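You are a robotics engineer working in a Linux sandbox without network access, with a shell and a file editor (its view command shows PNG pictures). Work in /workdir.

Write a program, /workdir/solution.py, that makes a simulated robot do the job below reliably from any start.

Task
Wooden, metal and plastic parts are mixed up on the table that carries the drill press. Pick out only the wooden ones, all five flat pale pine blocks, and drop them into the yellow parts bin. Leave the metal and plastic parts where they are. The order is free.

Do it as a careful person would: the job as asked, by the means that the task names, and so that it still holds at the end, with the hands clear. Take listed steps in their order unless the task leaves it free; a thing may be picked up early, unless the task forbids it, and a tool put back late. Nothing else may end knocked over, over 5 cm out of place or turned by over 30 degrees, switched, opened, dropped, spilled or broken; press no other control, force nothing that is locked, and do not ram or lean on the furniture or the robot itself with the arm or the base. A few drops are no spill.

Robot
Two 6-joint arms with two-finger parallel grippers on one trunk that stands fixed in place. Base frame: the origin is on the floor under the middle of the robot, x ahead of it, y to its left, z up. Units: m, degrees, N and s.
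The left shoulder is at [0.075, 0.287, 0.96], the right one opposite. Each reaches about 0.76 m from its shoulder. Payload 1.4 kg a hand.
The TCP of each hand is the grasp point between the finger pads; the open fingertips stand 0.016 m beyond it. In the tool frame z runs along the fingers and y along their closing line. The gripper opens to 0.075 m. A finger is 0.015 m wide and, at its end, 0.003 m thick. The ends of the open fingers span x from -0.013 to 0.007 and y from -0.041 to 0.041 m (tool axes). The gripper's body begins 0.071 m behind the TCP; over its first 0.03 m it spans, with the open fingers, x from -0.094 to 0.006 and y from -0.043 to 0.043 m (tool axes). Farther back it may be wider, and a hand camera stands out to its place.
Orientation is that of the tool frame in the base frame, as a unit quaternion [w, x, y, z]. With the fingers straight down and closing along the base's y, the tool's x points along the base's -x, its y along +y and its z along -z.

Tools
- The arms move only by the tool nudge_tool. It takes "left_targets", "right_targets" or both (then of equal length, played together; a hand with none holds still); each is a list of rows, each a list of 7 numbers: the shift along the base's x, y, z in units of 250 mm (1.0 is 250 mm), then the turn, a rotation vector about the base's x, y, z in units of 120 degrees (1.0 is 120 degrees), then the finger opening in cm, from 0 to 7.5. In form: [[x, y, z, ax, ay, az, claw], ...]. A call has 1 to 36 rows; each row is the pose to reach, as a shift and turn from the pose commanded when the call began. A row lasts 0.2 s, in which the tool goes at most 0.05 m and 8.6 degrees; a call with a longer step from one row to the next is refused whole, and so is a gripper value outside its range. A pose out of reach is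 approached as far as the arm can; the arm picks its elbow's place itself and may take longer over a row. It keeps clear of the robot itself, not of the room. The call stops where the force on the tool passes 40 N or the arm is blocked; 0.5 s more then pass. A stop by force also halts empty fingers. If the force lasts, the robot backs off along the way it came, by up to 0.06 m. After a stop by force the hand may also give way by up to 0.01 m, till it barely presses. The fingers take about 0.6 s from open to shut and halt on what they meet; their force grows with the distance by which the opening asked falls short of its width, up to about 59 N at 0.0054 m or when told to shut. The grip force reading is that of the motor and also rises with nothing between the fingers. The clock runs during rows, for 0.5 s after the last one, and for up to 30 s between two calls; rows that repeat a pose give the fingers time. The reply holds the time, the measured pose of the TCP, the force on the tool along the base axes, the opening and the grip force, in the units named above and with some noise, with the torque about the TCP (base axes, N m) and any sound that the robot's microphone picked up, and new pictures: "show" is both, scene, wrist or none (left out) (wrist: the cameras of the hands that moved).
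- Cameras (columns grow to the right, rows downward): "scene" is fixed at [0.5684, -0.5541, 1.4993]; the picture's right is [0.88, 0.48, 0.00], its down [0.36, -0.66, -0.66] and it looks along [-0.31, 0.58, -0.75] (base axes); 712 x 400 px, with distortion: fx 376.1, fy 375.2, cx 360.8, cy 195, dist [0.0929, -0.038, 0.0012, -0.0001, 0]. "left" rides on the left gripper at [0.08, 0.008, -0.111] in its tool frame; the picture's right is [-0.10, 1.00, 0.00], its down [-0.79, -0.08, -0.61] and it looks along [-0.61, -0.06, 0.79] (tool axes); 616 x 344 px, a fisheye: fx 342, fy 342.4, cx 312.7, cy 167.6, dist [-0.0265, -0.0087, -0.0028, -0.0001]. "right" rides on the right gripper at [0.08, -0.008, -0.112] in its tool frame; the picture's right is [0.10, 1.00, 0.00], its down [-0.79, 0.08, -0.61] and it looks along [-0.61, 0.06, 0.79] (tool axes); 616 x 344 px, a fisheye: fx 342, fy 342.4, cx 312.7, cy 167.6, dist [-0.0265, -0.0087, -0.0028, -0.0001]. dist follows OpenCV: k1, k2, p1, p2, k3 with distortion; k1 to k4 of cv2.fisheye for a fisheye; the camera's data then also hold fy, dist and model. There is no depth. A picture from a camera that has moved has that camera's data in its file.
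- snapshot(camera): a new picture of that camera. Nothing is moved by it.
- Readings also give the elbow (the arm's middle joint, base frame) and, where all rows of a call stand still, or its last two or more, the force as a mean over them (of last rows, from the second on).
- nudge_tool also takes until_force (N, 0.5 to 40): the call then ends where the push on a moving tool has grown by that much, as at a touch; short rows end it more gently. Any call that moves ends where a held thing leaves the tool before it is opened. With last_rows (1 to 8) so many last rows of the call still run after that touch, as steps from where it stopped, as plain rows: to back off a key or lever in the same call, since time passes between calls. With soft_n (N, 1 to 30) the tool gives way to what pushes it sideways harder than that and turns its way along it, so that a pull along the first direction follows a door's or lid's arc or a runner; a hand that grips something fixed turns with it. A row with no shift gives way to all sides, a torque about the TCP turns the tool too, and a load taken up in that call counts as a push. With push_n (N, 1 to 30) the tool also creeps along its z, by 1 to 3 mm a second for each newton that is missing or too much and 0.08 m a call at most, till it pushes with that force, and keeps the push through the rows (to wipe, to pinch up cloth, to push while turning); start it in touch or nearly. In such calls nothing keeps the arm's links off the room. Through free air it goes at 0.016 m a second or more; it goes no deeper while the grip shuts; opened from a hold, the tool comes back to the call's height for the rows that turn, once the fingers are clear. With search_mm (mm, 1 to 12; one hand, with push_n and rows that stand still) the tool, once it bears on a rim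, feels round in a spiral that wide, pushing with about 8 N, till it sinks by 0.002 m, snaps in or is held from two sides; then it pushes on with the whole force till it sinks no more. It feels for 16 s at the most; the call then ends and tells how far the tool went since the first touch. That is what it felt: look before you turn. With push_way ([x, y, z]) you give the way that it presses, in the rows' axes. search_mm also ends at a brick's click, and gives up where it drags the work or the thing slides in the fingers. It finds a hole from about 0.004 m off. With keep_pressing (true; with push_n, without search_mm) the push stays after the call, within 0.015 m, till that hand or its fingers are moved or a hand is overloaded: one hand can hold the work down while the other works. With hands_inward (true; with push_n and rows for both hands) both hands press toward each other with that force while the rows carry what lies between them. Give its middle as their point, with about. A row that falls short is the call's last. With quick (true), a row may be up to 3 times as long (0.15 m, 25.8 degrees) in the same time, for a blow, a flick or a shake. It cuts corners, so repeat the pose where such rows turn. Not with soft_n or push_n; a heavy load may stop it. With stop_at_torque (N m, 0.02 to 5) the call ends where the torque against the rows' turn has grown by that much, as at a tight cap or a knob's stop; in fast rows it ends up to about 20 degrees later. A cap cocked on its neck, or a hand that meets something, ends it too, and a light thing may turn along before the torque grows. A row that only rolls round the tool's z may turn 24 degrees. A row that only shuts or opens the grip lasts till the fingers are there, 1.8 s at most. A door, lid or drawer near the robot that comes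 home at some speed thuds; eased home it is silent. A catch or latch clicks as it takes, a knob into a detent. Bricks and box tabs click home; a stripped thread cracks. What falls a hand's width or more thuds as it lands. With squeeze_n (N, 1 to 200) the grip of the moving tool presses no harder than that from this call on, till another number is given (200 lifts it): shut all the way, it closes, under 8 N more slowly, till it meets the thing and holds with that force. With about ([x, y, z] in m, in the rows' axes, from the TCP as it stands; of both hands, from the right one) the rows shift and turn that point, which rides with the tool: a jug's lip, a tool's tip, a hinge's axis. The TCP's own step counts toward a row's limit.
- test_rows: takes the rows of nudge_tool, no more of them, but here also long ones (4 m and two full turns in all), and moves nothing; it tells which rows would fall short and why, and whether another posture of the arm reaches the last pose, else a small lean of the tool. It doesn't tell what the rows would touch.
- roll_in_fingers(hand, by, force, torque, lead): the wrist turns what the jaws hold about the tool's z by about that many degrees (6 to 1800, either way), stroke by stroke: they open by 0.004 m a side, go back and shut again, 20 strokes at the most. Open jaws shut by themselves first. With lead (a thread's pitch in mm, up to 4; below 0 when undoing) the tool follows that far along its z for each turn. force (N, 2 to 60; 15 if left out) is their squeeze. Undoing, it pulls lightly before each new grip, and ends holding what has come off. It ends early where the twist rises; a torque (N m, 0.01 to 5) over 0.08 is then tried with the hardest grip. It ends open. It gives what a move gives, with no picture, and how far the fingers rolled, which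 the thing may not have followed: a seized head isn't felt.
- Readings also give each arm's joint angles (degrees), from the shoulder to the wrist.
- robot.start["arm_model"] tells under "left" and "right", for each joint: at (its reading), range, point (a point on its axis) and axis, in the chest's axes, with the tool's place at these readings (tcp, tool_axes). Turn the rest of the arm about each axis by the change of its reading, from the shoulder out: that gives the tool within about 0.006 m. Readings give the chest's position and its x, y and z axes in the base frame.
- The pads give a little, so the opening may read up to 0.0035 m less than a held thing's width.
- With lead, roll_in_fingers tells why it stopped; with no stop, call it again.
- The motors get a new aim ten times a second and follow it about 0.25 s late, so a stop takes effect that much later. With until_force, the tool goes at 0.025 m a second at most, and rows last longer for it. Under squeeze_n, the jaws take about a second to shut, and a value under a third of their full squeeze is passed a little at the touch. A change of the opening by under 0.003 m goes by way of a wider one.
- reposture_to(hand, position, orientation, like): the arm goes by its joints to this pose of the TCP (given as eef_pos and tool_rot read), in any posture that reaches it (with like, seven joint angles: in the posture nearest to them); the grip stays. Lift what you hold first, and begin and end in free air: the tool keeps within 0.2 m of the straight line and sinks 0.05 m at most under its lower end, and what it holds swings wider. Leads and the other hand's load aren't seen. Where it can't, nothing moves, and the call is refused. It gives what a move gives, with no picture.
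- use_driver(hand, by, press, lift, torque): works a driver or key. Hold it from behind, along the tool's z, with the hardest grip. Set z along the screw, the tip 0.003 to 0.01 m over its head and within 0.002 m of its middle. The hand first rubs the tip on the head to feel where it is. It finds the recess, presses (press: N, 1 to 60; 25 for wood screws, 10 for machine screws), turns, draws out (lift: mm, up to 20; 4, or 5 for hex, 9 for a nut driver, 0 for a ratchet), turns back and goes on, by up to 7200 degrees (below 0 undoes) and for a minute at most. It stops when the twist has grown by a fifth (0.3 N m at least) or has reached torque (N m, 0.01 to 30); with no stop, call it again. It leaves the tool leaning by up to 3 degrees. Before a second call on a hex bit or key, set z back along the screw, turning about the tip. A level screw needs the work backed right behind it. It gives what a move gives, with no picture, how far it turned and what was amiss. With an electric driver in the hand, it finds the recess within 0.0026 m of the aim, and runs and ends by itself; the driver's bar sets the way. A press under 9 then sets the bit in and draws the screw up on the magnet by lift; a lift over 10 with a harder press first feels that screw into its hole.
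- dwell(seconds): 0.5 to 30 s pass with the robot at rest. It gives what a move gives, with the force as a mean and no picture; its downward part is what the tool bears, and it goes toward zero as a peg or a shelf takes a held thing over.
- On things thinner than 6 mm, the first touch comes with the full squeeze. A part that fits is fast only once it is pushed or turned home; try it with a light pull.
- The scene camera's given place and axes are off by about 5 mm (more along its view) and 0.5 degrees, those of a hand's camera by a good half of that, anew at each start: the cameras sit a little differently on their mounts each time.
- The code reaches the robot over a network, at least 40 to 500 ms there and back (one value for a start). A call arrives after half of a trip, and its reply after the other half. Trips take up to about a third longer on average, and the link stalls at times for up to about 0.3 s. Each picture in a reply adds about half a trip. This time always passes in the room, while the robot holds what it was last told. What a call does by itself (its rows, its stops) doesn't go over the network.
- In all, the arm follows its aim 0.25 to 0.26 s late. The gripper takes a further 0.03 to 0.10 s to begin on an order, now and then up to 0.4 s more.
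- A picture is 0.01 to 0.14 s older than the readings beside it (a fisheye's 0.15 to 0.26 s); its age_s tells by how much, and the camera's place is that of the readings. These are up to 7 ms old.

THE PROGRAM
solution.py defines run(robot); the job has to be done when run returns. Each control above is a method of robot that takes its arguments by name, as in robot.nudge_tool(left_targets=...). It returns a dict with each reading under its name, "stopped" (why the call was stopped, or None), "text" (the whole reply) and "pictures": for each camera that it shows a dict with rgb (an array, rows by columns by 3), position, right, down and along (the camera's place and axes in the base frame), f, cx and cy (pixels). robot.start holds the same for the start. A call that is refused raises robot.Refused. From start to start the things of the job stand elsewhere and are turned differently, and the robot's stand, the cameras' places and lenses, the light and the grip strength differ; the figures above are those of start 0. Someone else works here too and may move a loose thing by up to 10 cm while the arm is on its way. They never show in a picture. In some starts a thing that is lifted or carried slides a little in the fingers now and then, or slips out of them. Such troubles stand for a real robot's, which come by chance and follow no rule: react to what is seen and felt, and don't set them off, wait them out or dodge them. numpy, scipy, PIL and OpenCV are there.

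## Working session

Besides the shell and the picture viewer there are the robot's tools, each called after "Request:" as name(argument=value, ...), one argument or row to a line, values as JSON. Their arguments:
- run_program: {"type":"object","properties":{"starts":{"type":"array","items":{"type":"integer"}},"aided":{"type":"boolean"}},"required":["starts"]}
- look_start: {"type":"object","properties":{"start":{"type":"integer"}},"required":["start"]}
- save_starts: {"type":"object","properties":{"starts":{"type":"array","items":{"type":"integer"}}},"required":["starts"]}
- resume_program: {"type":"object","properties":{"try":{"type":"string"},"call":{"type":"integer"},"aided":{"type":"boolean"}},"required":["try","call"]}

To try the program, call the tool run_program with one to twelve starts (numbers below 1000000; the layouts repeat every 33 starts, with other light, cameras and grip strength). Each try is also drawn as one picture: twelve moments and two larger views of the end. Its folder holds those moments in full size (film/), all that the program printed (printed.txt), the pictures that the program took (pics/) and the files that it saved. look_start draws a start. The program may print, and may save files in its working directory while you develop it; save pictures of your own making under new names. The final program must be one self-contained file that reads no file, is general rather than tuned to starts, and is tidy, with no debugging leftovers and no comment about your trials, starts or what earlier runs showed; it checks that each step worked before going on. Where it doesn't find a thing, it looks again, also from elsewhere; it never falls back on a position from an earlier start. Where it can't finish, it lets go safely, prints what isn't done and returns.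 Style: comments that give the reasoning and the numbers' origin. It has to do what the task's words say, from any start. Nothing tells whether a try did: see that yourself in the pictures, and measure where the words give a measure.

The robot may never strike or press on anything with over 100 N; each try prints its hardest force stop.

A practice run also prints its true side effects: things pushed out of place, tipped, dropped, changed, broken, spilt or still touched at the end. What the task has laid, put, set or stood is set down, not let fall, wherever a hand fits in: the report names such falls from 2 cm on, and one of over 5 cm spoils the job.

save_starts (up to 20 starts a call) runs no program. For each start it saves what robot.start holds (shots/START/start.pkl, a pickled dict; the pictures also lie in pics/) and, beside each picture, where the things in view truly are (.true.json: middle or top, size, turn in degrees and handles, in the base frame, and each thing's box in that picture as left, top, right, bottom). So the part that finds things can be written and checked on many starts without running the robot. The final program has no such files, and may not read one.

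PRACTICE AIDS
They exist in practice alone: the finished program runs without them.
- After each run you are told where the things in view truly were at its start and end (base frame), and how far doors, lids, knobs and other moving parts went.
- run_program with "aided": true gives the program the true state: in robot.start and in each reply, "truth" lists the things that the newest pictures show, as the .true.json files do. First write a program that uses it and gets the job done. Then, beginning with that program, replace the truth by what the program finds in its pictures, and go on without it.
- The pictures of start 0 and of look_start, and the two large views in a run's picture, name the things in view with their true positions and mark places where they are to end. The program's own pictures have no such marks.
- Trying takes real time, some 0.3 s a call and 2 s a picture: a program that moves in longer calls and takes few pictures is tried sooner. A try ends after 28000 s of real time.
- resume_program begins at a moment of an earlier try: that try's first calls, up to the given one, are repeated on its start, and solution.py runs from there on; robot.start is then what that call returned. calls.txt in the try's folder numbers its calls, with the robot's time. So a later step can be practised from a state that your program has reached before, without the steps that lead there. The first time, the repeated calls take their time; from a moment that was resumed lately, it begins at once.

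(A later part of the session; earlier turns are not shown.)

```bash
cd /workdir; cat src/d_arm.py src/e_plan.py
```

```text
# ------------------------------------------------------------------- the arms

FINGERS_DOWN = turn(y=180)
FINGERTIP = 0.016  # beyond the TCP


def tool_poses(numbers):
    """Poses from rows of x, y, z, yaw, roll and pitch.

    With all angles 0 the fingers point down. The pitch is about their closing
    line; below zero, the fingertips lead and the wrist stays nearer the robot.
    """
    numbers = np.asarray(numbers, float)
    rows = numbers.reshape(-1, 6)
    poses = np.tile(np.eye(4), (len(rows), 1, 1))
    poses[:, :3, :3] = Rotation.from_euler("ZXY", rows[:, 3:], degrees=True).as_matrix()
    poses[:, :3, 3] = rows[:, :3]
    return (poses @ FINGERS_DOWN).reshape(numbers.shape[:-1] + (4, 4))


def tool_numbers(pose):
    angles = Rotation.from_matrix((pose @ FINGERS_DOWN)[:3, :3]).as_euler("ZXY", degrees=True)
    return np.r_[pose[:3, 3], angles]


def hand_spheres(opening, held=None):
    """The hand, with a block held at that pose, as rows of x, y, z, radius (tool frame).

    A finger is a triangular plate, straight at the back and slanting forward,
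    that thickens from 3 mm at its tip to 23.5 mm at its root.
    """
    rows = []
    for z in np.linspace(FINGERTIP, -0.062, 9):
        front = np.interp(z, [-0.049, -0.040, -0.025, 0.005, 0.016],
                          [-0.095, -0.068, -0.046, -0.019, -0.007])
        outer = opening / 2 + np.interp(z, [-0.053, 0.016], [0.0235, 0.003])
        rows += [(x, side * outer, z, 0) for side in (-1, 1)
                 for x in np.linspace(front, 0.007, 2 + int((0.007 - front) / 0.018))]
    rows += [(x, y, -0.078, 0.012) for x in (-0.082, -0.056, -0.03, -0.005)
             for y in (-0.032, 0, 0.032)]                              # slides
    rows += [(-0.044, 0, z, 0.033) for z in (-0.11, -0.145, -0.18)]     # motors
    rows += [(0.02, 0, -0.116, 0.01), (0.05, 0, -0.116, 0.01), (0.086, 0, -0.119, 0.022)]  # camera
    if held is not None:
        rows += [(*point, 0) for point in apply(held, np.r_[BLOCK.corners, BLOCK.points[::4]])]
    return np.array(rows)


def distance_to_boxes(points, boxes):
    """Distance of each point from the nearest of the boxes (pose, size); negative inside."""
    flat = points.reshape(-1, 3).T.astype(np.float32)
    nearest = np.ones(flat.shape[1], np.float32)
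    for pose, size in boxes:
        inverse = np.linalg.inv(pose).astype(np.float32)
        beyond = np.abs(inverse[:3, :3] @ flat + inverse[:3, 3:]) - np.float32(size)[:, None] / 2
        outside = np.sqrt(np.square(np.maximum(beyond, 0)).sum(axis=0))
        nearest = np.minimum(nearest, outside + np.minimum(beyond.max(axis=0), 0))
    return nearest.reshape(points.shape[:-1])


class Linkage:
    """An arm's joints and wrist, worked out in closed form from the tool's pose.

    Joint 1 swings the arm's plane, joints 2 to 4 bend in it, and the axes of
    joints 5 and 6 meet in that plane at a point that is fixed in the tool.
    """

    def __init__(self, model, chest):
        used = [0, 1, 3, 4, 5, 6]  # the model lists a fixed third joint
        points = np.array(model["point"])[used] + chest
        axes = np.array(model["axis"])[used]
        tool = shift(*(np.array(model["tcp"]) + chest))
        tool[:3, :3] = np.array(model["tool_axes"]).T
        wrist = points[5] + axes[5] * ((points[4] - points[5]) @ axes[5])
        self.wrist = (wrist - tool[:3, 3]) @ tool[:3, :3]
        self.root = np.r_[points[0, :2], points[1, 2]]
        self.offset, self.upper, self.fore, self.drop = length(
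            np.diff([self.root, *points[1:4], wrist], axis=0))
        angles, frame = self.solve(tool)
        signs = np.sign(np.sum(axes * [[0, 0, 1], *[frame["across"]] * 3, frame["ahead"],
                                       tool[:3, 2]], axis=1))
        travel = np.array(model["range"])[used] - np.array(model["at"])[used, None]
        self.limits = np.sort(angles[:, None] + signs[:, None] * travel, axis=1)

    def solve(self, poses):
        """Joint angles, by this class's own zeros, and the wrist's points and axes."""
        wrist = poses[..., :3, :3] @ self.wrist + poses[..., :3, 3]
        out = unit((wrist - self.root) * [1, 1, 0])
        across = np.cross([0, 0, 1], out)
        ahead = unit(np.cross(poses[..., :3, 2], across))
        up = np.cross(ahead, across)
        knuckle = wrist + self.drop * up
        span = knuckle - self.root - self.offset * out
        cosine = (length(span) ** 2 - self.upper ** 2 - self.fore ** 2) / (2 * self.upper * self.fore)
        bend = np.arccos(np.clip(cosine, -1, 1))

        def angle(vector, sine_axis, cosine_axis):
            return np.arctan2(np.sum(vector * sine_axis, -1), np.sum(vector * cosine_axis, -1))

        lift = angle(span, out, [0, 0, 1]) - np.arctan2(self.fore * np.sin(bend),
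                                                        self.upper + self.fore * np.cos(bend))
        angles = [angle(out, [0, 1, 0], [1, 0, 0]), lift, bend,
                  np.pi + angle(up, out, [0, 0, 1]) - lift - bend,
                  angle(poses[..., :3, 2], across, -up),
                  angle(ahead, poses[..., :3, 1], -poses[..., :3, 0])]
        forearm = out * np.sin(lift + bend)[..., None] + np.cos(lift + bend)[..., None] * [0, 0, 1]
        return np.degrees(np.stack(angles, axis=-1)), dict(
            wrist=wrist, knuckle=knuckle, ahead=ahead, across=across, up=up, forearm=forearm,
            spare=self.upper + self.fore - length(span))

    def reach_left(self, poses):
        """How far the poses are from the arm's limits; a degree of a joint counts as 3 mm."""
        angles, frame = self.solve(poses)
        degrees = np.minimum(angles - self.limits[:, 0], self.limits[:, 1] - angles).min(axis=-1)
        return np.minimum(frame["spare"], 0.003 * degrees)

    def spheres(self, poses, hand):
        """Middles and radii of spheres that fill the hand, wrist and forearm at each pose."""
        frame = self.solve(poses)[1]
        # Joint 5's motor stands 0.1 m ahead of the wrist; over it sit its bracket and joint 4.
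        wrist = np.array([[0.045, 0, 0, 0.040], [0.072, 0, 0, 0.043],
                          [0.045, 0.025, 0.035, 0.025], [0.045, -0.025, 0.035, 0.025],
                          [0, 0.015, self.drop, 0.042], [0, -0.015, self.drop, 0.042]])
        axes = np.stack([frame["ahead"], frame["across"], frame["up"]], axis=-2)
        back = np.array([[0.06], [0.12]])
        centres = np.concatenate([
            apply(poses, hand[:, :3]), frame["wrist"][..., None, :] + wrist[:, :3] @ axes,
            frame["knuckle"][..., None, :] - back * frame["forearm"][..., None, :]], axis=-2)
        return centres, np.r_[hand[:, 3], wrist[:, 3], 0.04, 0.04]


def lowest_point(poses, hand):
    return (apply(poses, hand[:, :3])[..., 2] - hand[:, 3]).min(axis=-1)


def shortfall(value, wanted):
    """A cost that is 0 where the value is as wanted, and 1 where it is down to zero."""
    return np.maximum(0, 1 - value / wanted) ** 2


class Setback(Exception):
    """A step did not work; the job goes on from what is seen next."""


class Arm:
    """One arm with its camera. Poses are true ones, as far as the pictures tell."""

    def __init__(self, robot, side):
        self.robot, self.side, self.reply = robot, side, robot.start
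        self.linkage = Linkage(robot.start["arm_model"][side],
                               np.array(robot.start["chest position"]))
        self.command, self.opening = self.read_pose, FULL_OPENING
        self.held = None  # the held block's pose in the tool frame
        # The true pose is offset @ read pose @ twist, as of the last picture.
        self.offset, self.twist, self.last_look = np.eye(4), np.eye(4), None
        picture = robot.start["pictures"][side]
        self.tint = table_tint(picture["rgb"])
        self.given_mount = np.linalg.inv(self.read_pose) @ camera_pose(picture)
        self.mount, self.mount_support = self.given_mount, 0

    @property
    def read_pose(self):
        pose = shift(*self.reply[self.side + "_eef_pos"])
        pose[:3, :3] = Rotation.from_quat(np.roll(self.reply[self.side + "_tool_rot"], -1)).as_matrix()
        return pose

    @property
    def pose(self):
        return self.offset @ self.read_pose @ self.twist

    @property
    def width(self):
        return self.reply[self.side + "_width"]

    @property
    def hand(self):
        return hand_spheres(max(self.width, self.opening), self.held)

    def as_read(self, poses):
        return np.linalg.inv(self.offset) @ poses @ np.linalg.inv(self.twist)

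    def reach_left(self, poses):
        return self.linkage.reach_left(self.as_read(poses))

    def room_left(self, poses, boxes, hand):
        """The least gap between the boxes and the arm at each pose."""
        centres, radii = self.linkage.spheres(poses, hand)
        return (distance_to_boxes(centres, boxes) - radii).min(axis=-1)

    def box(self):
        """A box round the hand and wrist as they stand, for the other arm to keep out of."""
        centres, radii = self.linkage.spheres(self.pose, self.hand)
        return box_between(np.eye(4), (centres.T - radii).min(axis=1), (centres.T + radii).max(axis=1))

    def view(self, picture=None):
        """A view through the hand's camera, taken now unless the picture is given."""
        if picture is None:
            picture = self.robot.snapshot(camera=self.side)["pictures"][self.side]
        if self.width > FULL_OPENING - 0.0006:
            self.calibrate(picture)
        # The reading's error is some millimetres and degrees, and changes with the posture.
        doubt = 1.0
        if self.last_look is not None:
            change = difference(self.read_pose, self.last_look)
            doubt = min(1.0, 0.25 + 2 * length(change[:3]) + length(change[3:]) / 120)
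        view = View(picture, self.tint, np.eye(4), doubt * spreads(0.006, 0.006, 2.5, 2.5),
                    self.mount, self.width)
        if self.held is not None:
            # Between the pads a block can slide two ways, and turn about their closing line.
            block = Thing(BLOCK, self.held, np.array([0.008, 0.001, 0.004, 1, 8, 1]))
            fit([view], [block], 0.012)
            self.held = block.pose
            view.hidden |= grown(view.silhouette(block.corners()), 12)
        view.pose = view.prior = self.pose
        return view

    def calibrate(self, picture):
        """Find how the camera sits on the hand (about 3 mm off) from the fingers' outline."""
        view = View(picture, self.tint, self.given_mount, spreads(0.003, 0.003, 0.3, 0.3))
        fingers = Thing(FingerOutline(), np.eye(4), spreads())
        fit([view], [fingers], 0.007, move_views=True)
        if (score := support([view], fingers)) > self.mount_support:
            self.mount, self.mount_support = view.pose, score

    def learn(self, view):
        """Take the hand's true pose from a view that has been fitted to the scene."""
        self.last_look = self.read_pose
        self.offset = shift(*(view.pose[:3, 3] - self.last_look[:3, 3]))
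        self.twist = np.linalg.inv(self.offset @ self.last_look) @ view.pose

    def send(self, commands, **options):
        """Play commanded poses, one a row. Raises Setback where the arm is held up."""
        for first in range(0, len(commands), 36):
            part = commands[first:first + 36]
            rows = [[*(difference(pose, self.command) / np.repeat([0.25, 120], 3)).tolist(),
                     100 * float(self.opening)] for pose in part]
            self.reply = self.robot.nudge_tool(**{self.side + "_targets": rows}, **options)
            self.command = part[-1]
            if self.reply["stopped"]:
                self.command = self.read_pose
                raise Setback(self.reply["stopped"])

    def move(self, *poses, step=0.03, keep_lag=False):
        """Go through the poses in straight lines, by step a row.

        Friction leaves the tool some millimetres behind its command. With
        keep_lag that lead stays, which makes a short move onward exact.
        """
        lead = difference(self.command, self.read_pose) * keep_lag
        corners = [self.command] + [moved(self.as_read(pose), lead) for pose in poses]
        commands = []
        for start, end in itertools.pairwise(map(tool_numbers, corners)):
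            change = end - start
            rows = int(max(length(change[:3]) / step, np.abs(change[3:]).sum() / 7)) + 1
            # The repeated last row keeps the lagging arm from cutting the corner.
            commands += [*tool_poses(np.linspace(start, end, rows + 1)[1:]), tool_poses(end)]
        self.send(commands)

    def settle(self, pose, within):
        """Work off what friction leaves of the way to the pose."""
        for _ in range(4):
            if near(pose, self.pose, within, 2):
                return
            error = difference(pose, self.pose)
            if length(difference(self.command, self.read_pose)[:3] + error[:3]) > 0.04:
                raise Setback("the hand is held up short of its aim")
            self.send([moved(self.command, np.clip(0.9 * error, -4, 4))])

    def lower(self, pose, step):
        """Go down to the pose in steps, steering at each. Gives the height that is left.

        Friction holds the tool up to 15 mm over its command. If it stays higher it
        has met something, on which the soft joints then press with some 10 N.
        """
        start = self.pose
        count = int(abs(start[2, 3] - pose[2, 3]) / step) + 1
        for share in np.linspace(0, 1, count + 1)[1:]:
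            self.move(moved(start, share * difference(pose, start)), keep_lag=True)
            if self.read_pose[2, 3] - self.command[2, 3] > 0.02:
                break
        return self.pose[2, 3] - pose[2, 3]

    def set_fingers(self, opening):
        self.opening = opening
        self.send([self.command] * 2)

    def holds_block(self):
        """Whether the shut fingers stand a block's width or thickness apart."""
        return self.opening == 0 and np.abs(self.width - BLOCK_SIZE[1:]).min() < 0.006


# ------------------------------------------------------------------- planning

PAD = np.array([-0.003, 0, 0.009])  # the middle of what the pads cover of a flat block's side
TIP_CLEARANCE = 0.003  # over the table, in a grip
HOVER = 0.036          # over a grip: the fingertips then clear the block by 20 mm
SLIDE_LOSS = 0.012     # how much less a slid block moves than the hand does
BIN_FLOOR = 0.004      # over the table
STACK_PLACES = (-0.053, 0.046)  # along the bin, from its middle: two blocks end to end
DECK = box_between(np.eye(4), (-0.2, -0.45, 0), (0.19, 0.45, 0.87))  # the robot's own


def combinations(*values):
    """One array for each argument; together they hold every combination of the values."""
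    return np.array(list(itertools.product(*values))).T


def poses_with(point, places, yaw, roll, pitch):
    """Tool poses at these angles that bring a point of the tool frame to the places."""
    poses = tool_poses(np.column_stack(np.broadcast_arrays(0, 0, 0, yaw, roll, pitch)))
    poses[:, :3, 3] = places - poses[:, :3, :3] @ point
    return poses


def raised(poses, by):
    poses = poses.copy()
    poses[..., 2, 3] += by
    return poses


def cheapest(options, costs):
    """The least cost and its option. The cost is infinite if none will do."""
    if len(costs) == 0:
        return np.inf, None
    return np.min(costs), options[np.argmin(costs)]


class Planner:
    """Chooses poses and paths for one arm by trying many against the workplace."""

    def __init__(self, arm, other_arm, place):
        self.arm, self.other_arm, self.place = arm, other_arm, place

    def costs(self, stages, hand, without=None):
        """For each option, what its tightest stage lacks in reach and room.

        Poses are kept 20 mm clear of things and 40 mm inside the arm's reach if that
        can be had. With under 3 and 8 mm, about the arm's error, they are ruled out.
        """
        stages = np.array(stages)
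        reach = self.arm.reach_left(stages).min(axis=0)
        room = np.zeros(len(reach))
        room[reach > 0.008] = self.arm.room_left(
            stages[:, reach > 0.008], self.place.boxes(without) + [DECK], hand).min(axis=0)
        return np.where(room > 0.003, 2 * shortfall(reach, 0.04) + 2 * shortfall(room, 0.02), np.inf)

    def grip(self, pose, without, pitches=(15, 0, -12, -24, -36), offsets=(-0.02, 0, 0.02)):
        """Cost and pose of the best grip across the width or thickness of a block at pose."""
        hand = hand_spheres(FULL_OPENING)
        across = min(pose[:3, 1], pose[:3, 2], key=lambda axis: abs(axis[2]))
        side, pitch, offset = combinations((-1, 1), pitches, offsets)
        x, y, z = np.outer(across, side)
        poses = poses_with(PAD, pose[:3, 3] + np.outer(offset, pose[:3, 0]),
                           np.degrees(np.arctan2(-x, y)), np.degrees(np.arcsin(z)), pitch)
        poses = raised(poses, np.maximum(0, self.place.table + TIP_CLEARANCE - lowest_point(poses, hand)))
        costs = self.costs([poses, raised(poses, HOVER)], hand, without)
        return cheapest(poses, costs + ((pitch + 12) / 45) ** 2 + (offset / 0.04) ** 2)

    def lookout(self, pose):
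        """A pose over and behind this one, from where the camera sees its surroundings."""
        up, back, inward = combinations((0.10, 0.075, 0.05), (0.02, 0), (0, 0.03, 0.06))
        poses = pose @ [shift(x, 0, -z) for x, z in zip(back, up)]
        poses[:, 2, 3] = pose[2, 3] + up
        poses[:, :2, 3] += np.outer(inward, unit(self.arm.linkage.root[:2] - pose[:2, 3]))
        costs = self.costs(np.linspace(poses, raised(pose, HOVER), 4, endpoint=False), self.arm.hand)
        cost, best = cheapest(poses, costs + 5 * (inward - up - back))
        return best if cost < np.inf else raised(pose, HOVER)

    def over_rim(self, poses):
        """The poses lifted till the hand and its block clear the bin's rim by 25 mm."""
        clear = self.place.table + BIN_SIZE[2] + 0.025
        poses = raised(poses, np.maximum(0, clear - lowest_point(poses, self.arm.hand)))
        poses[..., :2, 3] += 0.3 * (self.place.bin.pose[:2, 3] - poses[..., :2, 3])
        return poses

    def release(self, stack, height):
        """Cost and pose for letting the held block go just over a stack of that height."""
        held, bin_pose = self.arm.held, self.place.bin.pose
        inward, yaw, pitch, gap = combinations((0, 0.008, 0.02, 0.035), (-12, 0, 12, 168, 180, 192),
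                                               np.arange(-42, 20, 6), (0.005, 0.014, 0.026, 0.04))
        along = STACK_PLACES[stack] - np.sign(STACK_PLACES[stack]) * inward
        poses = poses_with(held[:3, 3], bin_pose[:3, 3] + np.outer(along, bin_pose[:3, 0]),
                           heading(bin_pose) + yaw, 0, pitch)
        top = self.place.table + BIN_FLOOR + height
        hand = hand_spheres(self.arm.width + LET_GO, held)
        poses = raised(poses, top + gap - lowest_point(poses, hand))
        fall = (poses @ held)[:, 2, 3] - top - BLOCK_SIZE[2] / 2
        costs = self.costs(np.linspace(poses, self.over_rim(poses), 3), hand, self.place.bin)
        return cheapest(poses, costs + (fall / 0.04) ** 2 + inward / 0.008)

    def hand_over(self, taker):
        """Cost and pose for laying the held block where the taker's arm can grip it best."""
        place, start = self.place, self.arm.pose @ self.arm.held
        spots = np.array([shift(x, y, place.table + BLOCK_SIZE[2] / 2 + 0.001)
                          for x, y in table_grid(0.02).reshape(-1, 2)])
        spots = spots[place.inside_table(spots) > 0.035]
        spots = (spots[:, None] @ [turn(z=yaw) for yaw in range(0, 360, 20)]).reshape(-1, 4, 4)
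        gaps = distance_to_boxes(apply(spots, BLOCK_CORE), place.boxes()).min(axis=1)
        spots = spots[gaps > 0.012]
        poses = spots @ np.linalg.inv(self.arm.held)
        costs = self.costs([poses, raised(poses, HOVER)], hand_spheres(FULL_OPENING, self.arm.held))
        costs += length(spots[:, :2, 0] - start[:2, 0]) ** 2 / 6
        costs += 2 * apart(spots, start) + shortfall(place.inside_table(spots), 0.07)
        best = np.inf, None
        for i in np.argsort(costs):
            if costs[i] < best[0]:
                cost = costs[i] + 2 * taker.grip(spots[i], None, (-12, -24), (0,))[0]
                best = min(best, (cost, poses[i]), key=lambda option: option[0])
        return best

    def slide(self, block, grippers):
        """Cost, pose on the block's top and way for sliding it to where it can be gripped."""
        place, hand = self.place, hand_spheres(0)
        yaw, pitch = combinations(np.arange(-120, 121, 20), (0, -15, -30, -45))
        poses = poses_with([0, 0, FINGERTIP], block.pose[:3, 3], yaw, 0, pitch)
        poses = raised(poses, block.pose[2, 3] + BLOCK_SIZE[2] / 2 - lowest_point(poses, hand))
        best = np.inf, None, None
        for distance, angle in itertools.product((0.02, 0.035, 0.05, 0.07), range(0, 360, 30)):
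            way = distance * (block.pose @ turn(z=angle))[:2, 0]
            track = np.linspace(block.pose, shift(*way + SLIDE_LOSS * unit(way)) @ block.pose, 6)
            gaps = distance_to_boxes(apply(track, BLOCK_CORE), place.boxes(block)).min(axis=1)
            if gaps.min() > min(gaps[0] - 0.001, 0.012) and place.inside_table(track[-1]) > 0.025:
                costs = self.costs([raised(poses, HOVER), poses, shift(*way) @ poses], hand, block)
                cost, pose = cheapest(poses, costs + (pitch / 45) ** 2)
                cost += 10 * distance + min(g.grip(shift(*way) @ block.pose, block)[0] for g in grippers)
                best = min(best, (cost, pose, way), key=lambda option: option[0])
        return best

    def path(self, goal):
        """Poses that lead to the goal: up and in toward the robot as needed, across, and down."""
        arm, table = self.arm, self.place.table
        height, lean, *inward = combinations(table + np.array([0, 0.07, 0.1, 0.14, 0.18]),
                                             (0, -20), (0, 0.04, 0.1), (0, 0.04, 0.1))
        routes = np.tile(np.repeat([tool_numbers(arm.pose), tool_numbers(goal)], 2, axis=0),
                         (len(height), 1, 1))
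        turns = routes[:, 1:3]
        turns[..., 2] = np.maximum(turns[..., 2], height[:, None])
        turns[..., 5] += lean[:, None]
        turns[..., :2] += np.transpose(inward)[..., None] * unit(arm.linkage.root[:2] - turns[..., :2])
        poses = tool_poses(np.linspace(routes[:, :-1], routes[:, 1:], 16, axis=2))
        boxes = self.place.boxes() + [DECK, self.other_arm.box(),
                                      box_between(np.eye(4), (0, -1, 0), (1, 1, table))]
        room, reach = arm.room_left(poses, boxes, arm.hand), arm.reach_left(poses)
        lack = (shortfall(room, 0.03) + shortfall(reach, 0.02)).mean(axis=2)
        legs = length(np.diff(routes, axis=1) * np.repeat([1, 0.001], 3))
        costs = np.sum(legs * (1 + 15 * lack), axis=1)
        for margin in room, reach:
            least = margin.min(axis=(1, 2))
            costs += np.where(least > min(margin[0, 0, 0] - 0.002, 0.002), shortfall(least, 0.02), np.inf)
        cost, route = cheapest(routes, costs)
        if cost == np.inf:
            raise Setback("no free path")
        return tool_poses(route[1:][np.r_[length(np.diff(route, axis=0))[:2] > 1e-6, True]])
```

```bash
cd /workdir; cat src/f_job.py dev/trace.py; cat tr.sh; cat dev/t9.py
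```

```text
# -------------------------------------------------------------------- the job

LET_GO = 0.010   # how much wider than the block the fingers open in the bin
MOST_STEPS = 30  # a block takes one to three steps; the rest is for setbacks
# For the left hand, mirrored for the right: x, y, height over the table, yaw and pitch.
# None reaches farther out than the hands do at the start. The first is the place of rest.
LOOKOUTS = [(0.27, 0.41, 0.30, 0, 0), (0.33, 0.20, 0.28, -25, -28), (0.26, 0.12, 0.30, 0, 5),
            (0.28, 0.30, 0.28, -50, 0), (0.26, 0.00, 0.30, -20, -10), (0.27, 0.27, 0.28, 0, 5)]


class Job:
    def __init__(self, robot):
        self.robot, self.place = robot, Workplace()
        self.arms = left, right = Arm(robot, "left"), Arm(robot, "right")
        self.plan = {left: Planner(left, right, self.place), right: Planner(right, left, self.place)}
        self.scene_tint = table_tint(robot.start["pictures"]["scene"]["rgb"])
        self.stacks = [0, 0]  # how many blocks lie at the bin's two places

    @property
    def unaccounted(self):
        return BLOCK_COUNT - sum(self.stacks) - len(self.place.blocks)

    @property
    def filler(self):
        """The arm nearer the bin."""
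        return min(self.arms, key=lambda arm: length(arm.linkage.root - self.place.bin.pose[:3, 3]))

    def scene_view(self, picture=None):
        if picture is None:
            picture = self.robot.snapshot(camera="scene")["pictures"]["scene"]
        return View(picture, self.scene_tint, camera_pose(picture), spreads(0.008, 0.012, 0.5, 0.5))

    def look(self, arm):
        view = arm.view()
        if self.place.press is None:
            self.place.update([view])
            self.place.find_press([view])
        seen = self.place.update([view])
        arm.learn(view)
        return seen

    def look_at(self, arm, block):
        """The block as the arm's camera shows it now."""
        for seen in self.look(arm):
            if near(seen.pose, block.pose, *SAME_PLACE):
                return seen
        raise Setback("a block is no longer where it was")

    def lookout(self, arm, number):
        x, y, height, yaw, pitch = LOOKOUTS[number]
        side = np.sign(arm.linkage.root[1])
        return tool_poses([x, side * y, self.place.table + height, side * yaw, 0, pitch])

    def travel(self, arm, goal, within=None):
        """Go to the goal, with the other arm out of the way."""
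        self.rest(self.plan[arm].other_arm)
        arm.move(*self.plan[arm].path(goal))
        if within is not None:
            arm.settle(goal, within)

    def rest(self, arm):
        goal = self.lookout(arm, 0)
        if not near(goal, arm.pose, 0.04, 20):
            arm.move(*self.plan[arm].path(goal))

    def get_bearings(self):
        pictures = self.robot.start["pictures"]
        views = [arm.view(pictures[arm.side]) for arm in self.arms] + [self.scene_view(pictures["scene"])]
        self.place.find_table(views)
        self.place.update(views)
        for arm, view in zip(self.arms, views):
            arm.learn(view)

    def search(self):
        """Look from one place after another till the press and all the blocks are found."""
        for number, arm in itertools.product(range(1, len(LOOKOUTS)), self.arms[::-1]):
            self.travel(arm, self.lookout(arm, number))
            self.look(arm)
            if self.place.press is not None and self.unaccounted <= 0:
                return

    def pick(self, arm, block):
        plan = self.plan[arm]
        grip = plan.grip(block.pose, block)[1]
        held = np.linalg.inv(grip) @ block.pose
        self.travel(arm, plan.lookout(grip))
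        for _ in range(5):
            block = self.look_at(arm, block)
            grip = block.pose @ np.linalg.inv(held)
            if arm.room_left(grip, self.place.boxes(block), arm.hand) < 0:
                raise Setback("no room to grip the block")
            if near(raised(grip, HOVER), arm.pose, 0.008, 4):
                break
            self.travel(arm, raised(grip, HOVER), within=0.004)
        else:
            raise Setback("the hand does not come to rest over the block")
        arm.lower(raised(grip, 0.02), 0.01)
        if arm.lower(grip, 0.008) > 0.008:
            raise Setback("a finger stands on something")
        arm.set_fingers(0)
        if not arm.holds_block():
            raise Setback("the fingers missed the block")
        self.place.blocks.remove(block)
        arm.held = held
        arm.move(raised(grip, HOVER), step=0.015)
        self.look(arm)

    def let_go(self, arm, away):
        if not arm.holds_block():
            raise Setback("the block has slipped out")
        arm.held = None
        arm.set_fingers(min(FULL_OPENING, arm.width + LET_GO))
        arm.move(away, step=0.02)
        arm.set_fingers(FULL_OPENING)

    def store(self, arm):
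        plan = self.plan[arm]
        for looks in range(5):
            options = [(*plan.release(stack, count * BLOCK_SIZE[2]), stack)
                       for stack, count in enumerate(self.stacks)]
            cost, release, stack = min(options, key=lambda o: o[0] + 3 * self.stacks[o[2]] + 1.5 * o[2])
            if cost == np.inf:
                raise Setback("no way into the bin")
            above = plan.over_rim(release)
            if looks and near(above, arm.pose, 0.025, 15):
                break
            self.travel(arm, above, within=0.004)
            self.look(arm)
        else:
            raise Setback("the hand does not come to rest over the bin")
        arm.settle(above, 0.004)
        if arm.lower(release, 0.02) > 0.03:
            raise Setback("the block has met the bin's rim")
        self.let_go(arm, above)
        self.stacks[stack] += 1
        self.look(arm)

    def hand_over(self, arm):
        plan = self.plan[arm]
        cost, pose = plan.hand_over(self.plan[self.filler])
        if cost == np.inf:
            raise Setback("no free place that both arms reach")
        self.travel(arm, plan.lookout(pose))
        self.look(arm)
        self.travel(arm, raised(pose, HOVER), within=0.004)
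        arm.lower(pose, 0.012)
        block = Thing(BLOCK, pose @ arm.held, ON_TABLE)
        self.let_go(arm, raised(pose, HOVER))
        self.place.blocks.append(block)
        self.look(arm)

    def slide(self, arm, block):
        plan = self.plan[arm]
        pose = plan.slide(block, self.plan.values())[1]
        self.travel(arm, plan.lookout(pose))
        block = self.look_at(arm, block)
        cost, pose, way = plan.slide(block, self.plan.values())
        if cost == np.inf:
            raise Setback("no room to slide the block")
        arm.set_fingers(0)
        self.travel(arm, raised(pose, 0.015), within=0.002)
        arm.lower(raised(pose, -0.008), 0.025)
        start, onward = arm.pose, way + SLIDE_LOSS * unit(way)
        for share in np.linspace(0.25, 1, 4):
            aim = shift(*share * onward) @ start
            aim[2, 3] = arm.pose[2, 3]
            arm.move(aim, step=0.006, keep_lag=True)
        arm.move(raised(arm.pose, HOVER))
        block.pose = shift(*way) @ block.pose
        self.travel(arm, plan.lookout(shift(*way) @ pose))
        arm.set_fingers(FULL_OPENING)
        self.look(arm)

    def next_step(self):
        for arm in self.arms:
            if arm.held is not None:
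                return self.store(arm) if arm is self.filler else self.hand_over(arm)
        filler, helper = self.filler, self.plan[self.filler].other_arm
        blocks = sorted(self.place.blocks, key=lambda block: apart(block.pose, self.place.bin.pose))
        for block in blocks:
            if self.plan[filler].grip(block.pose, block)[0] < 1.8:
                return self.pick(filler, block)
        for block in blocks:
            if self.plan[helper].grip(block.pose, block)[0] < 1.8:
                return self.pick(helper, block)
            for arm in filler, helper:
                if self.plan[arm].slide(block, self.plan.values())[0] < np.inf:
                    return self.slide(arm, block)
        raise Setback("no block can be reached")

    def recover(self):
        for arm in self.arms:
            if arm.held is not None and not arm.holds_block():
                arm.held = None
            if arm.held is None and arm.opening == 0:
                arm.set_fingers(min(FULL_OPENING, arm.width + LET_GO))
            if self.place.bin.depth(arm.pose[:3, 3] - [0, 0, 0.03]) > 0:
                arm.move(self.plan[arm].over_rim(arm.pose))
            elif lowest_point(arm.pose, arm.hand) < self.place.table + 0.025:
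                arm.move(raised(arm.pose, HOVER))
            if arm.held is None and arm.opening < FULL_OPENING:
                arm.set_fingers(FULL_OPENING)

    def work(self):
        self.get_bearings()
        self.search()
        for _ in range(MOST_STEPS):
            try:
                if all(arm.held is None for arm in self.arms) and not self.place.blocks:
                    self.search()
                    if not self.place.blocks:
                        break
                self.next_step()
            except Setback as reason:
                print("Setback:", reason)
                self.recover()
        for arm in self.arms:
            self.rest(arm)
        print("in the bin:", self.stacks)


def run(robot):
    Job(robot).work()


import pickle, time, traceback
np.set_printoptions(precision=1, suppress=True, linewidth=220)
LOG, TXT = [], []
def _mm(pose): return (tool_numbers(pose) * [1e3, 1e3, 1e3, 1, 1, 1]).round().astype(int).tolist()
def _th(t): return (*(t.pose[:2, 3] * 1e3).round().astype(int).tolist(), round(heading(t.pose)))
def _wrap(cls, name, before=None, after=None):
    old = getattr(cls, name)
    def new(self, *a, **k):
        c = before(self, *a, **k) if before else None
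        r = None
        try:
            r = old(self, *a, **k)
            return r
        finally:
            if after: after(self, c, r, *a, **k)
    setattr(cls, name, new)
def _sent(arm, c, res, commands, **k):
    r = arm.reply; s = arm.side
    TXT.append(" ".join(map(str, (f"  {r['time']:6.1f} {s[0]} n{len(commands):2d} at", _mm(arm.pose), "lag", (difference(arm.read_pose, commands[-1])[:3] * 1e3).round().astype(int).tolist(),
          "F", r[s + "_contact_force"], "w", r[s + "_width"], r["stopped"] or "",
          {k: v for k, v in r.items() if not k.startswith(("left_", "right_", "chest", "left joints", "right joints")) and k not in ("stopped", "text", "time", "truth", "pictures")} or ""))))
def _view(v, picture, tint, pose, spread, mount=np.eye(4), opening=None): v.tint, v.opening = tint, opening
def _before_update(w, views): return pickle.dumps({k: ([(t.pose) for t in x] if k == "blocks" else x.pose if isinstance(x, Thing) else x) for k, x in vars(w).items()})
def _updated(w, state, seen, views):
    def lens(v): return {**v.lens, "rgb": cv2.imencode(".png", v.lens["rgb"])[1]}
    LOG.append(dict(state=state, after=_before_update(w, views), views=[dict(lens=lens(v), pose=v.pose, prior=v.prior, spread=v.spread, mount=v.mount, tint=v.tint, opening=v.opening, **getattr(v, "extra", {})) for v in views]))
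    v = views[0]
    held = getattr(v, "extra", {}).get("held")
    TXT.append(f" look {len(LOG) - 1} corr {difference(v.pose, v.prior) * [1e3, 1e3, 1e3, 1, 1, 1]} seen {[_th(b) for b in seen or []]} kept {[_th(b) for b in w.blocks if b not in (seen or [])]} marks {[_th(b) for b in w.things[len(w.blocks):]]} parts {[(p[:2, 3] * 1e3).round().astype(int).tolist() for p, _ in w.parts if p[1, 3] < .25]}"
               + ("" if held is None else f" held {held[:3, 3] * 1e3} {np.degrees(np.arctan(held[2, 0] / held[0, 0])):.0f}"))
def _armview(arm, c, v, *a):
    if v is not None: v.extra = dict(side=arm.side, read=arm.read_pose, held=arm.held, joints=arm.reply[arm.side + "_joint angles"], time=arm.reply["time"])
_wrap(Arm, "send", after=_sent); _wrap(View, "__init__", _view); _wrap(Workplace, "update", _before_update, _updated); _wrap(Arm, "view", after=_armview)
for _n in ("search", "pick", "store", "hand_over", "slide", "recover"):
    _wrap(Job, _n, lambda j, *a, _n=_n, **k: TXT.append(f"{_n.upper()} {[x.side if isinstance(x, Arm) else _th(x) if isinstance(x, Thing) else '' for x in a]}"))
_wrap(Setback, "__init__", lambda e, *a: TXT.append(f"SETBACK {a}"))
_run = run
_print, _said = print, set()
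def print(*a):
    if a not in _said if all(isinstance(x, str) for x in a) else str(a) not in _said: _print(*a)
    _said.update([str(a)] + ([a] if all(isinstance(x, str) for x in a) else []))
def run(robot):
    try:
        _run(robot)
    finally:
        pickle.dump(LOG, open("log.pkl", "wb")); open("trace.txt", "w").write("\n".join(TXT) + "\n"); print("cpu", round(time.process_time()), "looks", len(LOG))
#!/bin/bash
# tr.sh start  -> compact trace
sed 's/, /,/g; s/ parts \[.*\]\]//; s/ parts \[\]//; s/; the commanded pose is now the measured one//; s/  */ /g' $(ls -d /workdir/runs/*start$1 | tail -1)/trace.txt
import pickle,itertools
from sol import *
from common import load
np.set_printoptions(precision=1,suppress=True,linewidth=200)
D=[d for d in pickle.load(open('hand.pkl','rb')) if d['sup']>.8];s=load(0)[0];print(len(D))
LK={h:Linkage(s['arm_model'][h],np.array(s['chest position'])) for h in('left','right')}
U=np.array([1e3]*3+[1]*3)
def J(d):
    L=LK[d['side']];P=d['read'];_,f=L.solve(P);out=np.cross(f['across'],[0,0,1])
    pts=[L.root,L.root+L.offset*out,f['knuckle']-L.fore*f['forearm'],f['knuckle'],f['wrist'],f['wrist']]
    ax=[[0,0,1],f['across'],f['across'],f['across'],f['ahead'],P[:3,2]]
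    return np.array([np.r_[np.radians(np.cross(a,P[:3,3]-p)),a] for p,a in zip(pts,ax)]).T
A,Bq,C=[],[],[]
for key,g in itertools.groupby(sorted(D,key=lambda d:(d['run'],d['side'],d['k'])),lambda d:(d['run'],d['side'])):
    g=list(g);E=np.array([difference(d['true'],d['read']) for d in g]);Js=np.array([J(d) for d in g]);W=np.array([500]*3+[2]*3)
    q=np.linalg.lstsq((Js*W[:,None]).reshape(-1,6),(E*W).ravel(),rcond=None)[0];r=E-Js@q
    print(key,len(g),'rms',np.sqrt((E**2).mean(0))*U,'q',q,'res',r.std(0)*U,'q-std',np.linalg.solve(Js,E[...,None])[...,0].std(0))
    for a,b,Ja,Jb,ea,eb in zip(g,g[1:],Js,Js[1:],E,E[1:]):
        if length(difference(a['read'],b['read'])[:3])>.08:
            off=shift(*ea[:3]);tw=np.linalg.inv(off@a['read'])@a['true']
            A.append(difference(b['true'],off@b['read']@tw));Bq.append(eb-Jb@np.linalg.solve(Ja,ea));C.append(eb-ea)
for n,X in(('twist',A),('joints',Bq),('base',C)): X=np.array(X);print(n,np.sqrt((X**2).mean(0))*U,abs(X).max(0)*U)
```

```bash
cd /workdir/dev; export OPENBLAS_NUM_THREADS=1; cat t8.py; python t9.py; cat common.py t_plan.py; cat ed.py rep.py; ls ../runs
```

```text
from rep import *
from common import load,things,BIT
def one(run):
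    i=int(run[1:])%33;s,tr=load(i);T=things(tr)
    b=[t for t in T if t['name']=='parts bin'][0]
    binn=Thing(BIN,shift(*b['centre'])@turn(z=b['yaw']-90),spreads())
    B=[Thing(BLOCK,shift(*t['centre'][:2],.7095)@turn(z=t['yaw']),spreads()) for t in T if t['name']=='pine blank']
    out=[]
    for k,e in enumerate(log(run)):
        w=world(e['after'])
        for v,d in zip(views(e,False),e['views']):
            if 'side' not in d: continue
            off=shift(*(binn.pose[:3,3]-w.bin.pose[:3,3]))
            K=[binn]+[t for t in B if any(apart(off@x.pose,t.pose)<.012 and abs(x.pose[:2,0]@t.pose[:2,1])<.08 for x in w.blocks)]
            v.pose=off@v.pose;v.prior=d['read'];v.spread=spreads(.012,.012,5,5)
            fit([v],K,.012,move_views=True)
            out.append(dict(run=run,k=k,side=d['side'],read=d['read'],true=v.pose,sup=sum(support([v],t,K) for t in K),held=d['held'] is not None,joints=d['joints']))
    return out
if __name__=='__main__':
    from multiprocessing import Pool
    cv2.setNumThreads(1)
    pickle.dump(sum(Pool(2).map(one,['t99','t100','t101','t102','t103','t104','t105','t133']),[]),open('hand.pkl','wb'))
231
('t100', 'left') 23 rms [2.3 2.9 1.8 0.4 2.2 1.2] q [-0.7 -1.9  3.7 -3.7  1.3 -1.7] res [1.3 1.7 2.5 0.4 0.5 0.2] q-std [0.4 0.6 0.9 0.5 0.7 0.4]
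('t100', 'right') 5 rms [2.5 1.8 0.6 0.9 2.5 0.6] q [ 0.8 -1.6  2.2 -2.3 -1.6  0. ] res [1.7 3.1 2.9 0.2 0.2 0.1] q-std [0.5 0.5 0.8 0.7 0.1 0.3]
('t101', 'left') 23 rms [5.5 5.3 5.2 2.3 3.1 0.9] q [-1.  -2.7  4.7 -5.4  0.7 -0.8] res [2.7 3.7 2.3 0.5 0.5 1. ] q-std [0.7 1.1 2.6 1.9 1.3 1.1]
('t101', 'right') 9 rms [2.3 2.2 1.8 1.2 1.1 2.1] q [ 0.4 -0.5  0.4 -0.6 -1.7  2.2] res [1.7 1.8 1.4 0.3 0.4 0.5] q-std [0.6 0.6 0.9 0.8 0.6 0.8]
('t102', 'left') 27 rms [3.8 8.3 5.6 1.1 2.3 1.9] q [ 1.5  0.7 -0.5  1.1 -2.4  2.9] res [2.8 1.8 1.8 0.5 0.8 0.4] q-std [0.5 0.9 1.9 1.6 0.9 0.7]
('t102', 'right') 7 rms [5.  3.1 1.5 0.8 0.8 1.9] q [-0.3  0.1 -0.  -0.3 -0.9  1.7] res [2.4 2.4 1.4 0.4 0.6 0.3] q-std [0.6 0.9 1.9 1.4 0.6 0.7]
('t103', 'left') 20 rms [2.2 2.5 2.8 0.8 1.3 3.4] q [-0.5 -0.2  0.3 -0.2  1.8 -3.7] res [2.3 1.7 2.9 0.3 0.6 0.3] q-std [0.4 0.7 1.4 1.3 0.4 0.6]
('t103', 'right') 14 rms [1.8 1.5 1.7 1.  0.8 2.2] q [-0.8 -0.4  0.8 -1.1  2.1 -2.4] res [1.4 1.1 1.7 0.1 0.3 0.3] q-std [0.4 0.4 0.7 0.7 0.4 0.5]
('t104', 'left') 14 rms [2.7 5.9 4.6 1.  1.1 1.4] q [ 1.1  0.5  0.2  0.1 -1.3  2.3] res [1.5 2.4 0.6 0.7 0.3 0.2] q-std [0.4 0.5 1.  0.9 0.5 0.4]
('t104', 'right') 12 rms [3.6 4.5 6.8 4.3 2.4 3.8] q [-0.8 -3.3  4.  -4.6  2.2  4. ] res [2.5 2.6 4.7 0.5 0.3 0.4] q-std [0.6 0.6 1.3 1.4 0.6 0.7]
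('t105', 'left') 15 rms [6.  8.4 7.1 2.8 1.3 4.6] q [ 0.7  1.1 -0.8  1.4 -0.2  5.7] res [2.4 1.6 2.3 0.6 0.5 0.4] q-std [0.4 0.7 1.4 1.4 0.5 0.7]
('t105', 'right') 5 rms [1.8 2.6 1.6 0.9 1.  3.4] q [-0.4  0.5 -0.3  0.1 -0.9  3.1] res [1.2 1.6 1.  0.2 0.3 0.1] q-std [0.4 0.5 0.4 0.3 0.3 0.5]
('t133', 'left') 16 rms [5.5 2.5 1.7 0.6 2.  1.3] q [-0.4 -1.   2.  -2.6  1.2 -1.2] res [4.8 1.8 1.8 0.3 0.7 0.7] q-std [0.6 1.5 2.7 1.8 0.9 1.1]
('t133', 'right') 18 rms [6.6 3.2 2.1 1.1 2.4 1.5] q [ 0.6 -1.   1.6 -2.4 -1.3 -0.1] res [6.5 2.6 2.4 0.9 1.  1.4] q-std [0.9 1.8 2.8 2.2 1.4 2. ]
('t99', 'left') 17 rms [ 3.7 14.4  7.8  1.5  4.   3.7] q [ 2.3  2.6 -3.2  4.2 -2.  -1.8] res [2.3 3.1 2.4 0.7 0.3 0.5] q-std [0.2 0.8 1.4 1.  0.7 0.6]
('t99', 'right') 6 rms [1.4 3.8 3.9 0.8 2.3 0.8] q [-0.7  1.3 -1.2  2.   0.8 -1.3] res [0.9 1.6 3.1 0.3 0.6 0.3] q-std [0.3 0.3 1.1 1.2 0.4 0.6]
twist [4.6 4.1 3.5 1.7 1.8 0.9] [16.5 15.8 12.8  5.2  5.8  4.8]
joints [4.3 4.3 4.2 0.8 1.  0.9] [15.5 14.2 17.4  2.4  6.3  5.2]
base [4.6 4.1 3.5 1.4 1.1 0.9] [16.5 15.8 12.8  4.6  4.3  4.7]
import pickle, json, numpy as np, cv2
from scipy.spatial.transform import Rotation as Rot
def load(i):
    s=pickle.load(open(f'/workdir/shots/{i}/start.pkl','rb'))
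    tr={c:[t for t in json.load(open(f'/workdir/shots/{i}/pics/000_{c}.true.json'))['things']] for c in ('scene','left','right')}
    return s,tr
def things(tr):
    th={}
    for c in tr:
        for t in tr[c]:
            if 'size' in t: th[(t['name'],tuple(t['centre']))]=t
    return list(th.values())
def proj(p,X,R=None,pos=None):
    if R is None: R=np.array([p['right'],p['down'],p['along']]).T
    if pos is None: pos=np.array(p['position'])
    Y=(np.asarray(X,float)-pos)@R
    d=p['dist']
    if p['model']=='fisheye':
        r=np.hypot(Y[...,0],Y[...,1])+1e-12; t=np.arctan2(r,Y[...,2]); t2=t*t
        s=t*(1+t2*(d[0]+t2*(d[1]+t2*(d[2]+t2*d[3]))))/r
        x,y=Y[...,0]*s,Y[...,1]*s
    else:
        a,b=Y[...,0]/Y[...,2],Y[...,1]/Y[...,2]; r2=a*a+b*b; k=1+r2*(d[0]+r2*(d[1]+r2*d[4]))
        x=a*k+2*d[2]*a*b+d[3]*(r2+2*a*a); y=b*k+d[2]*(r2+2*b*b)+2*d[3]*a*b
    return np.stack([p['f']*x+p['cx'],p['fy']*y+p['cy']],-1)
def ray(p,uv):
    K=np.array([[p['f'],0,p['cx']],[0,p['fy'],p['cy']],[0,0,1]])
    uv=np.array(uv,float).reshape(-1,1,2)
    if p['model']=='fisheye': n=cv2.fisheye.undistortPoints(uv,K,np.array(p['dist']))
    else: n=cv2.undistortPoints(uv,K,np.array(p['dist']))
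    n=np.c_[n.reshape(-1,2),np.ones(len(n))]
    R=np.array([p['right'],p['down'],p['along']]).T
    n=n@R.T
    return n/np.linalg.norm(n,axis=1,keepdims=True)
def onplane(p,uv,z):
    r=ray(p,uv); o=np.array(p['position'])
    return o+r*((z-o[2])/r[:,2])[:,None]
def corners(t):
    c=np.array(t['centre']); s=np.array(t['size'])/2
    R=Rot.from_euler('z',t['yaw'],degrees=True).as_matrix()
    return np.array([c+R@(s*[a,b,z]) for z in (1,-1) for a,b in((1,1),(-1,1),(-1,-1),(1,-1))])
import os
def readpose(o,h):
    T=np.eye(4);T[:3,3]=o[h+'_eef_pos'];T[:3,:3]=Rot.from_quat(o[h+'_tool_rot'],scalar_first=True).as_matrix();return T
SHOTS=sorted(int(x) for x in os.listdir('/workdir/shots'))
BIT={0: (0.7, -0.04), 1: (0.75, -0.04), 2: (0.7, -0.09), 3: (0.6, -0.09), 4: (0.65, -0.09), 5: (0.7, -0.04), 6: (0.65, -0.09), 7: (0.65, -0.09), 8: (0.65, -0.04), 9: (0.7, -0.09), 10: (0.7, -0.09), 11: (0.7, -0.04), 12: (0.7, -0.04), 13: (0.7, -0.04), 14: (0.7, -0.04), 15: (0.75, -0.04), 16: (0.75, -0.04), 17: (0.7, -0.04), 18: (0.7, -0.09), 19: (0.7, -0.04)}
"""Kinematic dry run on the true layouts: no pictures, perfect tracking."""
from common import load,things,SHOTS,readpose,BIT
from sol import *
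import sys,time,copy
class Fake:
    class Refused(Exception): pass
    def __init__(s,start): s.start=start; s.r={k:v for k,v in start.items() if k!='pictures'}; s.r['stopped']=None; s.n=0; s.grip=False
    def nudge_tool(s,**k):
        s.n+=1
        for h in('left','right'):
            if h+'_targets' in k:
                R=np.array(k[h+'_targets']);P=readpose(s.r,h)
                Q=[P]+[moved(P,r[:6]*np.repeat([.25,120],3)) for r in R]
                for a,b in zip(Q,Q[1:]):
                    d=difference(b,a); assert length(d[:3])<.05 and length(d[3:])<8.6,d
                s.r=dict(s.r);s.r[h+'_eef_pos']=Q[-1][:3,3];s.r[h+'_tool_rot']=np.roll(Rotation.from_matrix(Q[-1][:3,:3]).as_quat(),1)
                s.r[h+'_width']=max(R[-1,6]/100,.06*s.grip)
        return s.r
def setup(i):
    s,tr=load(i);th=things(tr);rb=Fake(s);j=Job(rb);w=j.place
    b=[t for t in th if t['name']=='parts bin'][0];bit=BIT[i%33]
    w.table=.7;w.bin=Thing(BIN,shift(*b['centre'])@turn(z=b['yaw']-90),spreads());w.press=Thing(PRESS_BASE,shift(bit[0],bit[1]+.114,.715)@turn(z=90),spreads())
    w.blocks=[Thing(BLOCK,shift(*t['centre'][:2],.7095)@turn(z=t['yaw']),ON_TABLE) for t in th if t['name']=='pine blank']
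    w.parts=[(shift(*t['centre'])@turn(z=t['yaw']),np.array(t['size'])+[.004,.004,0]) for t in th if t['name'] not in('pine blank','parts bin')]
    w.ground=np.vstack([t.corners()[:,:2] for t in w.things])
    return rb,j,w
def one(i):
    rb,j,w=setup(i);out=[f'{i}:']
    j.get_bearings=lambda:None; j.look=lambda arm:list(w.blocks)
    def wrap(n):
        old=getattr(j,n)
        def new(arm,*a):
            if n in('pick','slide'): rb.grip=n=='pick'
            if n=='pick':
                c,g=j.plan[arm].grip(a[0].pose,a[0])[:2];out.append(f"{arm.side[0].upper()}{c:.1f}/{tool_numbers(g)[5]:.0f}")
            if n=='slide':
                c,p,way=j.plan[arm].slide(a[0],j.plan.values());out.append(f"SLIDE{arm.side[0]}{(a[0].pose[:2,3]*100).round().astype(int)}{(way*1e3).round().astype(int)}/{tool_numbers(p)[5]:.0f}")
            if n=='let_go':
                B=arm.pose@arm.held
                if w.bin.depth(np.r_[B[:2,3],.745])>0: out.append(f"(x{w.bin.local(B[:3,3])[0]*1e3:.0f} z{(B[2,3]-.7165)*1e3:.0f} p{tool_numbers(arm.pose)[5]:.0f})")
                else: out.append(f"->{(B[:2,3]*100).round().astype(int)}")
            return old(arm,*a)
        setattr(j,n,new)
    for n in('pick','slide','let_go'): wrap(n)
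    for p in j.plan.values():
        def path(goal,p=p,old=p.path):
            try: return old(goal)
            except Setback:
                out.append(f"NOPATH {p.arm.side} {(tool_numbers(p.arm.pose)*[1e3,1e3,1e3,1,1,1]).round()} {(tool_numbers(goal)*[1e3,1e3,1e3,1,1,1]).round()}");raise
        p.path=path
    import io,contextlib;f=io.StringIO();t=time.time()
    with contextlib.redirect_stdout(f):
        try: j.work()
        except Exception as e:
            import traceback;print(traceback.format_exc()[-400:])
    return ' '.join(o for i,o in enumerate(out) if not(o[:3]=='NOP' and out[i-1][:3]=='NOP'))[:420]+f' calls {rb.n} {time.time()-t:.0f}s '+' | '.join(dict.fromkeys(f.getvalue().split('\n')))
if __name__=='__main__':
    from multiprocessing import Pool
    cv2.setNumThreads(1)
    for o in Pool(2).imap(one,[int(a) for a in sys.argv[1:]] or range(20)): print(o[:900])
def edit(p,*pairs):
    p='/workdir/'+p; s=open(p).read()
    for a,b in zip(pairs[::2],pairs[1::2]):
        if isinstance(a,tuple):
            i=s.index(a[0]); j=len(s) if a[1] is None else s.index(a[1],i); s=s[:i]+b+s[j:]
        else:
            assert s.count(a)==1,(s.count(a),a); s=s.replace(a,b)
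    open(p,'w').write(s)
"""Replay logged looks through the present perception code."""
import pickle,glob,sys,cv2,numpy as np
from sol import *
from draw import sheet
_c={}
def log(run):
    if run not in _c:
        _c.clear(); _c[run]=pickle.load(open(sorted(glob.glob(f'/workdir/runs/*{run}/log.pkl'))[-1],'rb'))
    return _c[run]
def world(state):
    d=pickle.loads(state);w=Workplace()
    for k,x in d.items():
        if k=='blocks': x=[Thing(BLOCK,p,ON_TABLE) for p in x]
        elif k=='bin' and x is not None: x=Thing(BIN,x,KNOWN_PLACE)
        elif k=='press' and x is not None: x=Thing(PRESS_BASE,x,KNOWN_PLACE)
        elif k=='parts': x=[(p,s) for p,s in x if abs(p[1,3])<.49 and .16<p[0,3]<.85]
        setattr(w,k,x)
    return w
def views(e,prior=True):
    V=[]
    for d in e['views']:
        lens={**d['lens'],'rgb':cv2.imdecode(d['lens']['rgb'],1)}
        v=View(lens,d['tint'],d['prior'],d['spread'],d['mount'],d['opening'])
        if d.get('held') is not None: v.hidden|=grown(v.silhouette(apply(v.pose@d['held'],BLOCK.corners)),12)
        if not prior: v.pose=d['pose']
        V.append(v)
    return V
def draw(v,w,k=1.,label=''):
    im=cv2.resize(v.lens['rgb'][...,::-1].copy(),None,fx=k,fy=k,interpolation=cv2.INTER_CUBIC);T=w.things
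    for t in T:
        pts,n,e,_=v.find_edges(t,T,0.004)
        if not len(pts): continue
        m=v.misses(pts,n,e); ok=np.abs(m)<np.maximum(1.5,.0025*v.pixels_per_metre(pts))
        for p,o in zip(v.project(pts),ok): cv2.circle(im,tuple((((p+.5)*k-.5)*16).astype(int)),18,(0,200,0) if o else (255,0,255),-1,cv2.LINE_AA,4)
    for p,s in w.parts:
        q=v.project(apply(p,box_corners(s*[1,1,0])[[0,2,6,4]]))
        cv2.polylines(im,[(q*k).astype(np.int32)],True,(255,128,0),1,cv2.LINE_AA)
    cv2.putText(im,label,(5,im.shape[0]-8),0,.6,(255,255,255),2)
    return im
def th(t): return (*(t.pose[:2,3]*1e3).round().astype(int).tolist(),round(heading(t.pose)))
if __name__=='__main__':
    # rep.py old|new run:k,k run:k
    ims=[]
    for a in sys.argv[2:]:
        run,ks=a.split(':')
        for k in map(int,ks.split(',')):
            e=log(run)[k]
            if sys.argv[1]=='new':
                w=world(e['state']);V=views(e);seen=w.update(V);print(run,k,[th(b) for b in seen],'kept',[th(b) for b in w.blocks if b not in seen],[th(b) for b in w.things[len(w.blocks):]])
            else: w=world(e['after']);V=views(e,False)
            ims+=[draw(v,w,1.,f'{run}:{k}') for v in V]
    sheet(ims,3 if len(ims)>4 else min(2,len(ims)))
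002_start0
003_start7
006_start3
007_start100
007_start102
008_start101
008_start103
008_start104
008_start105
008_start133
008_start99
```

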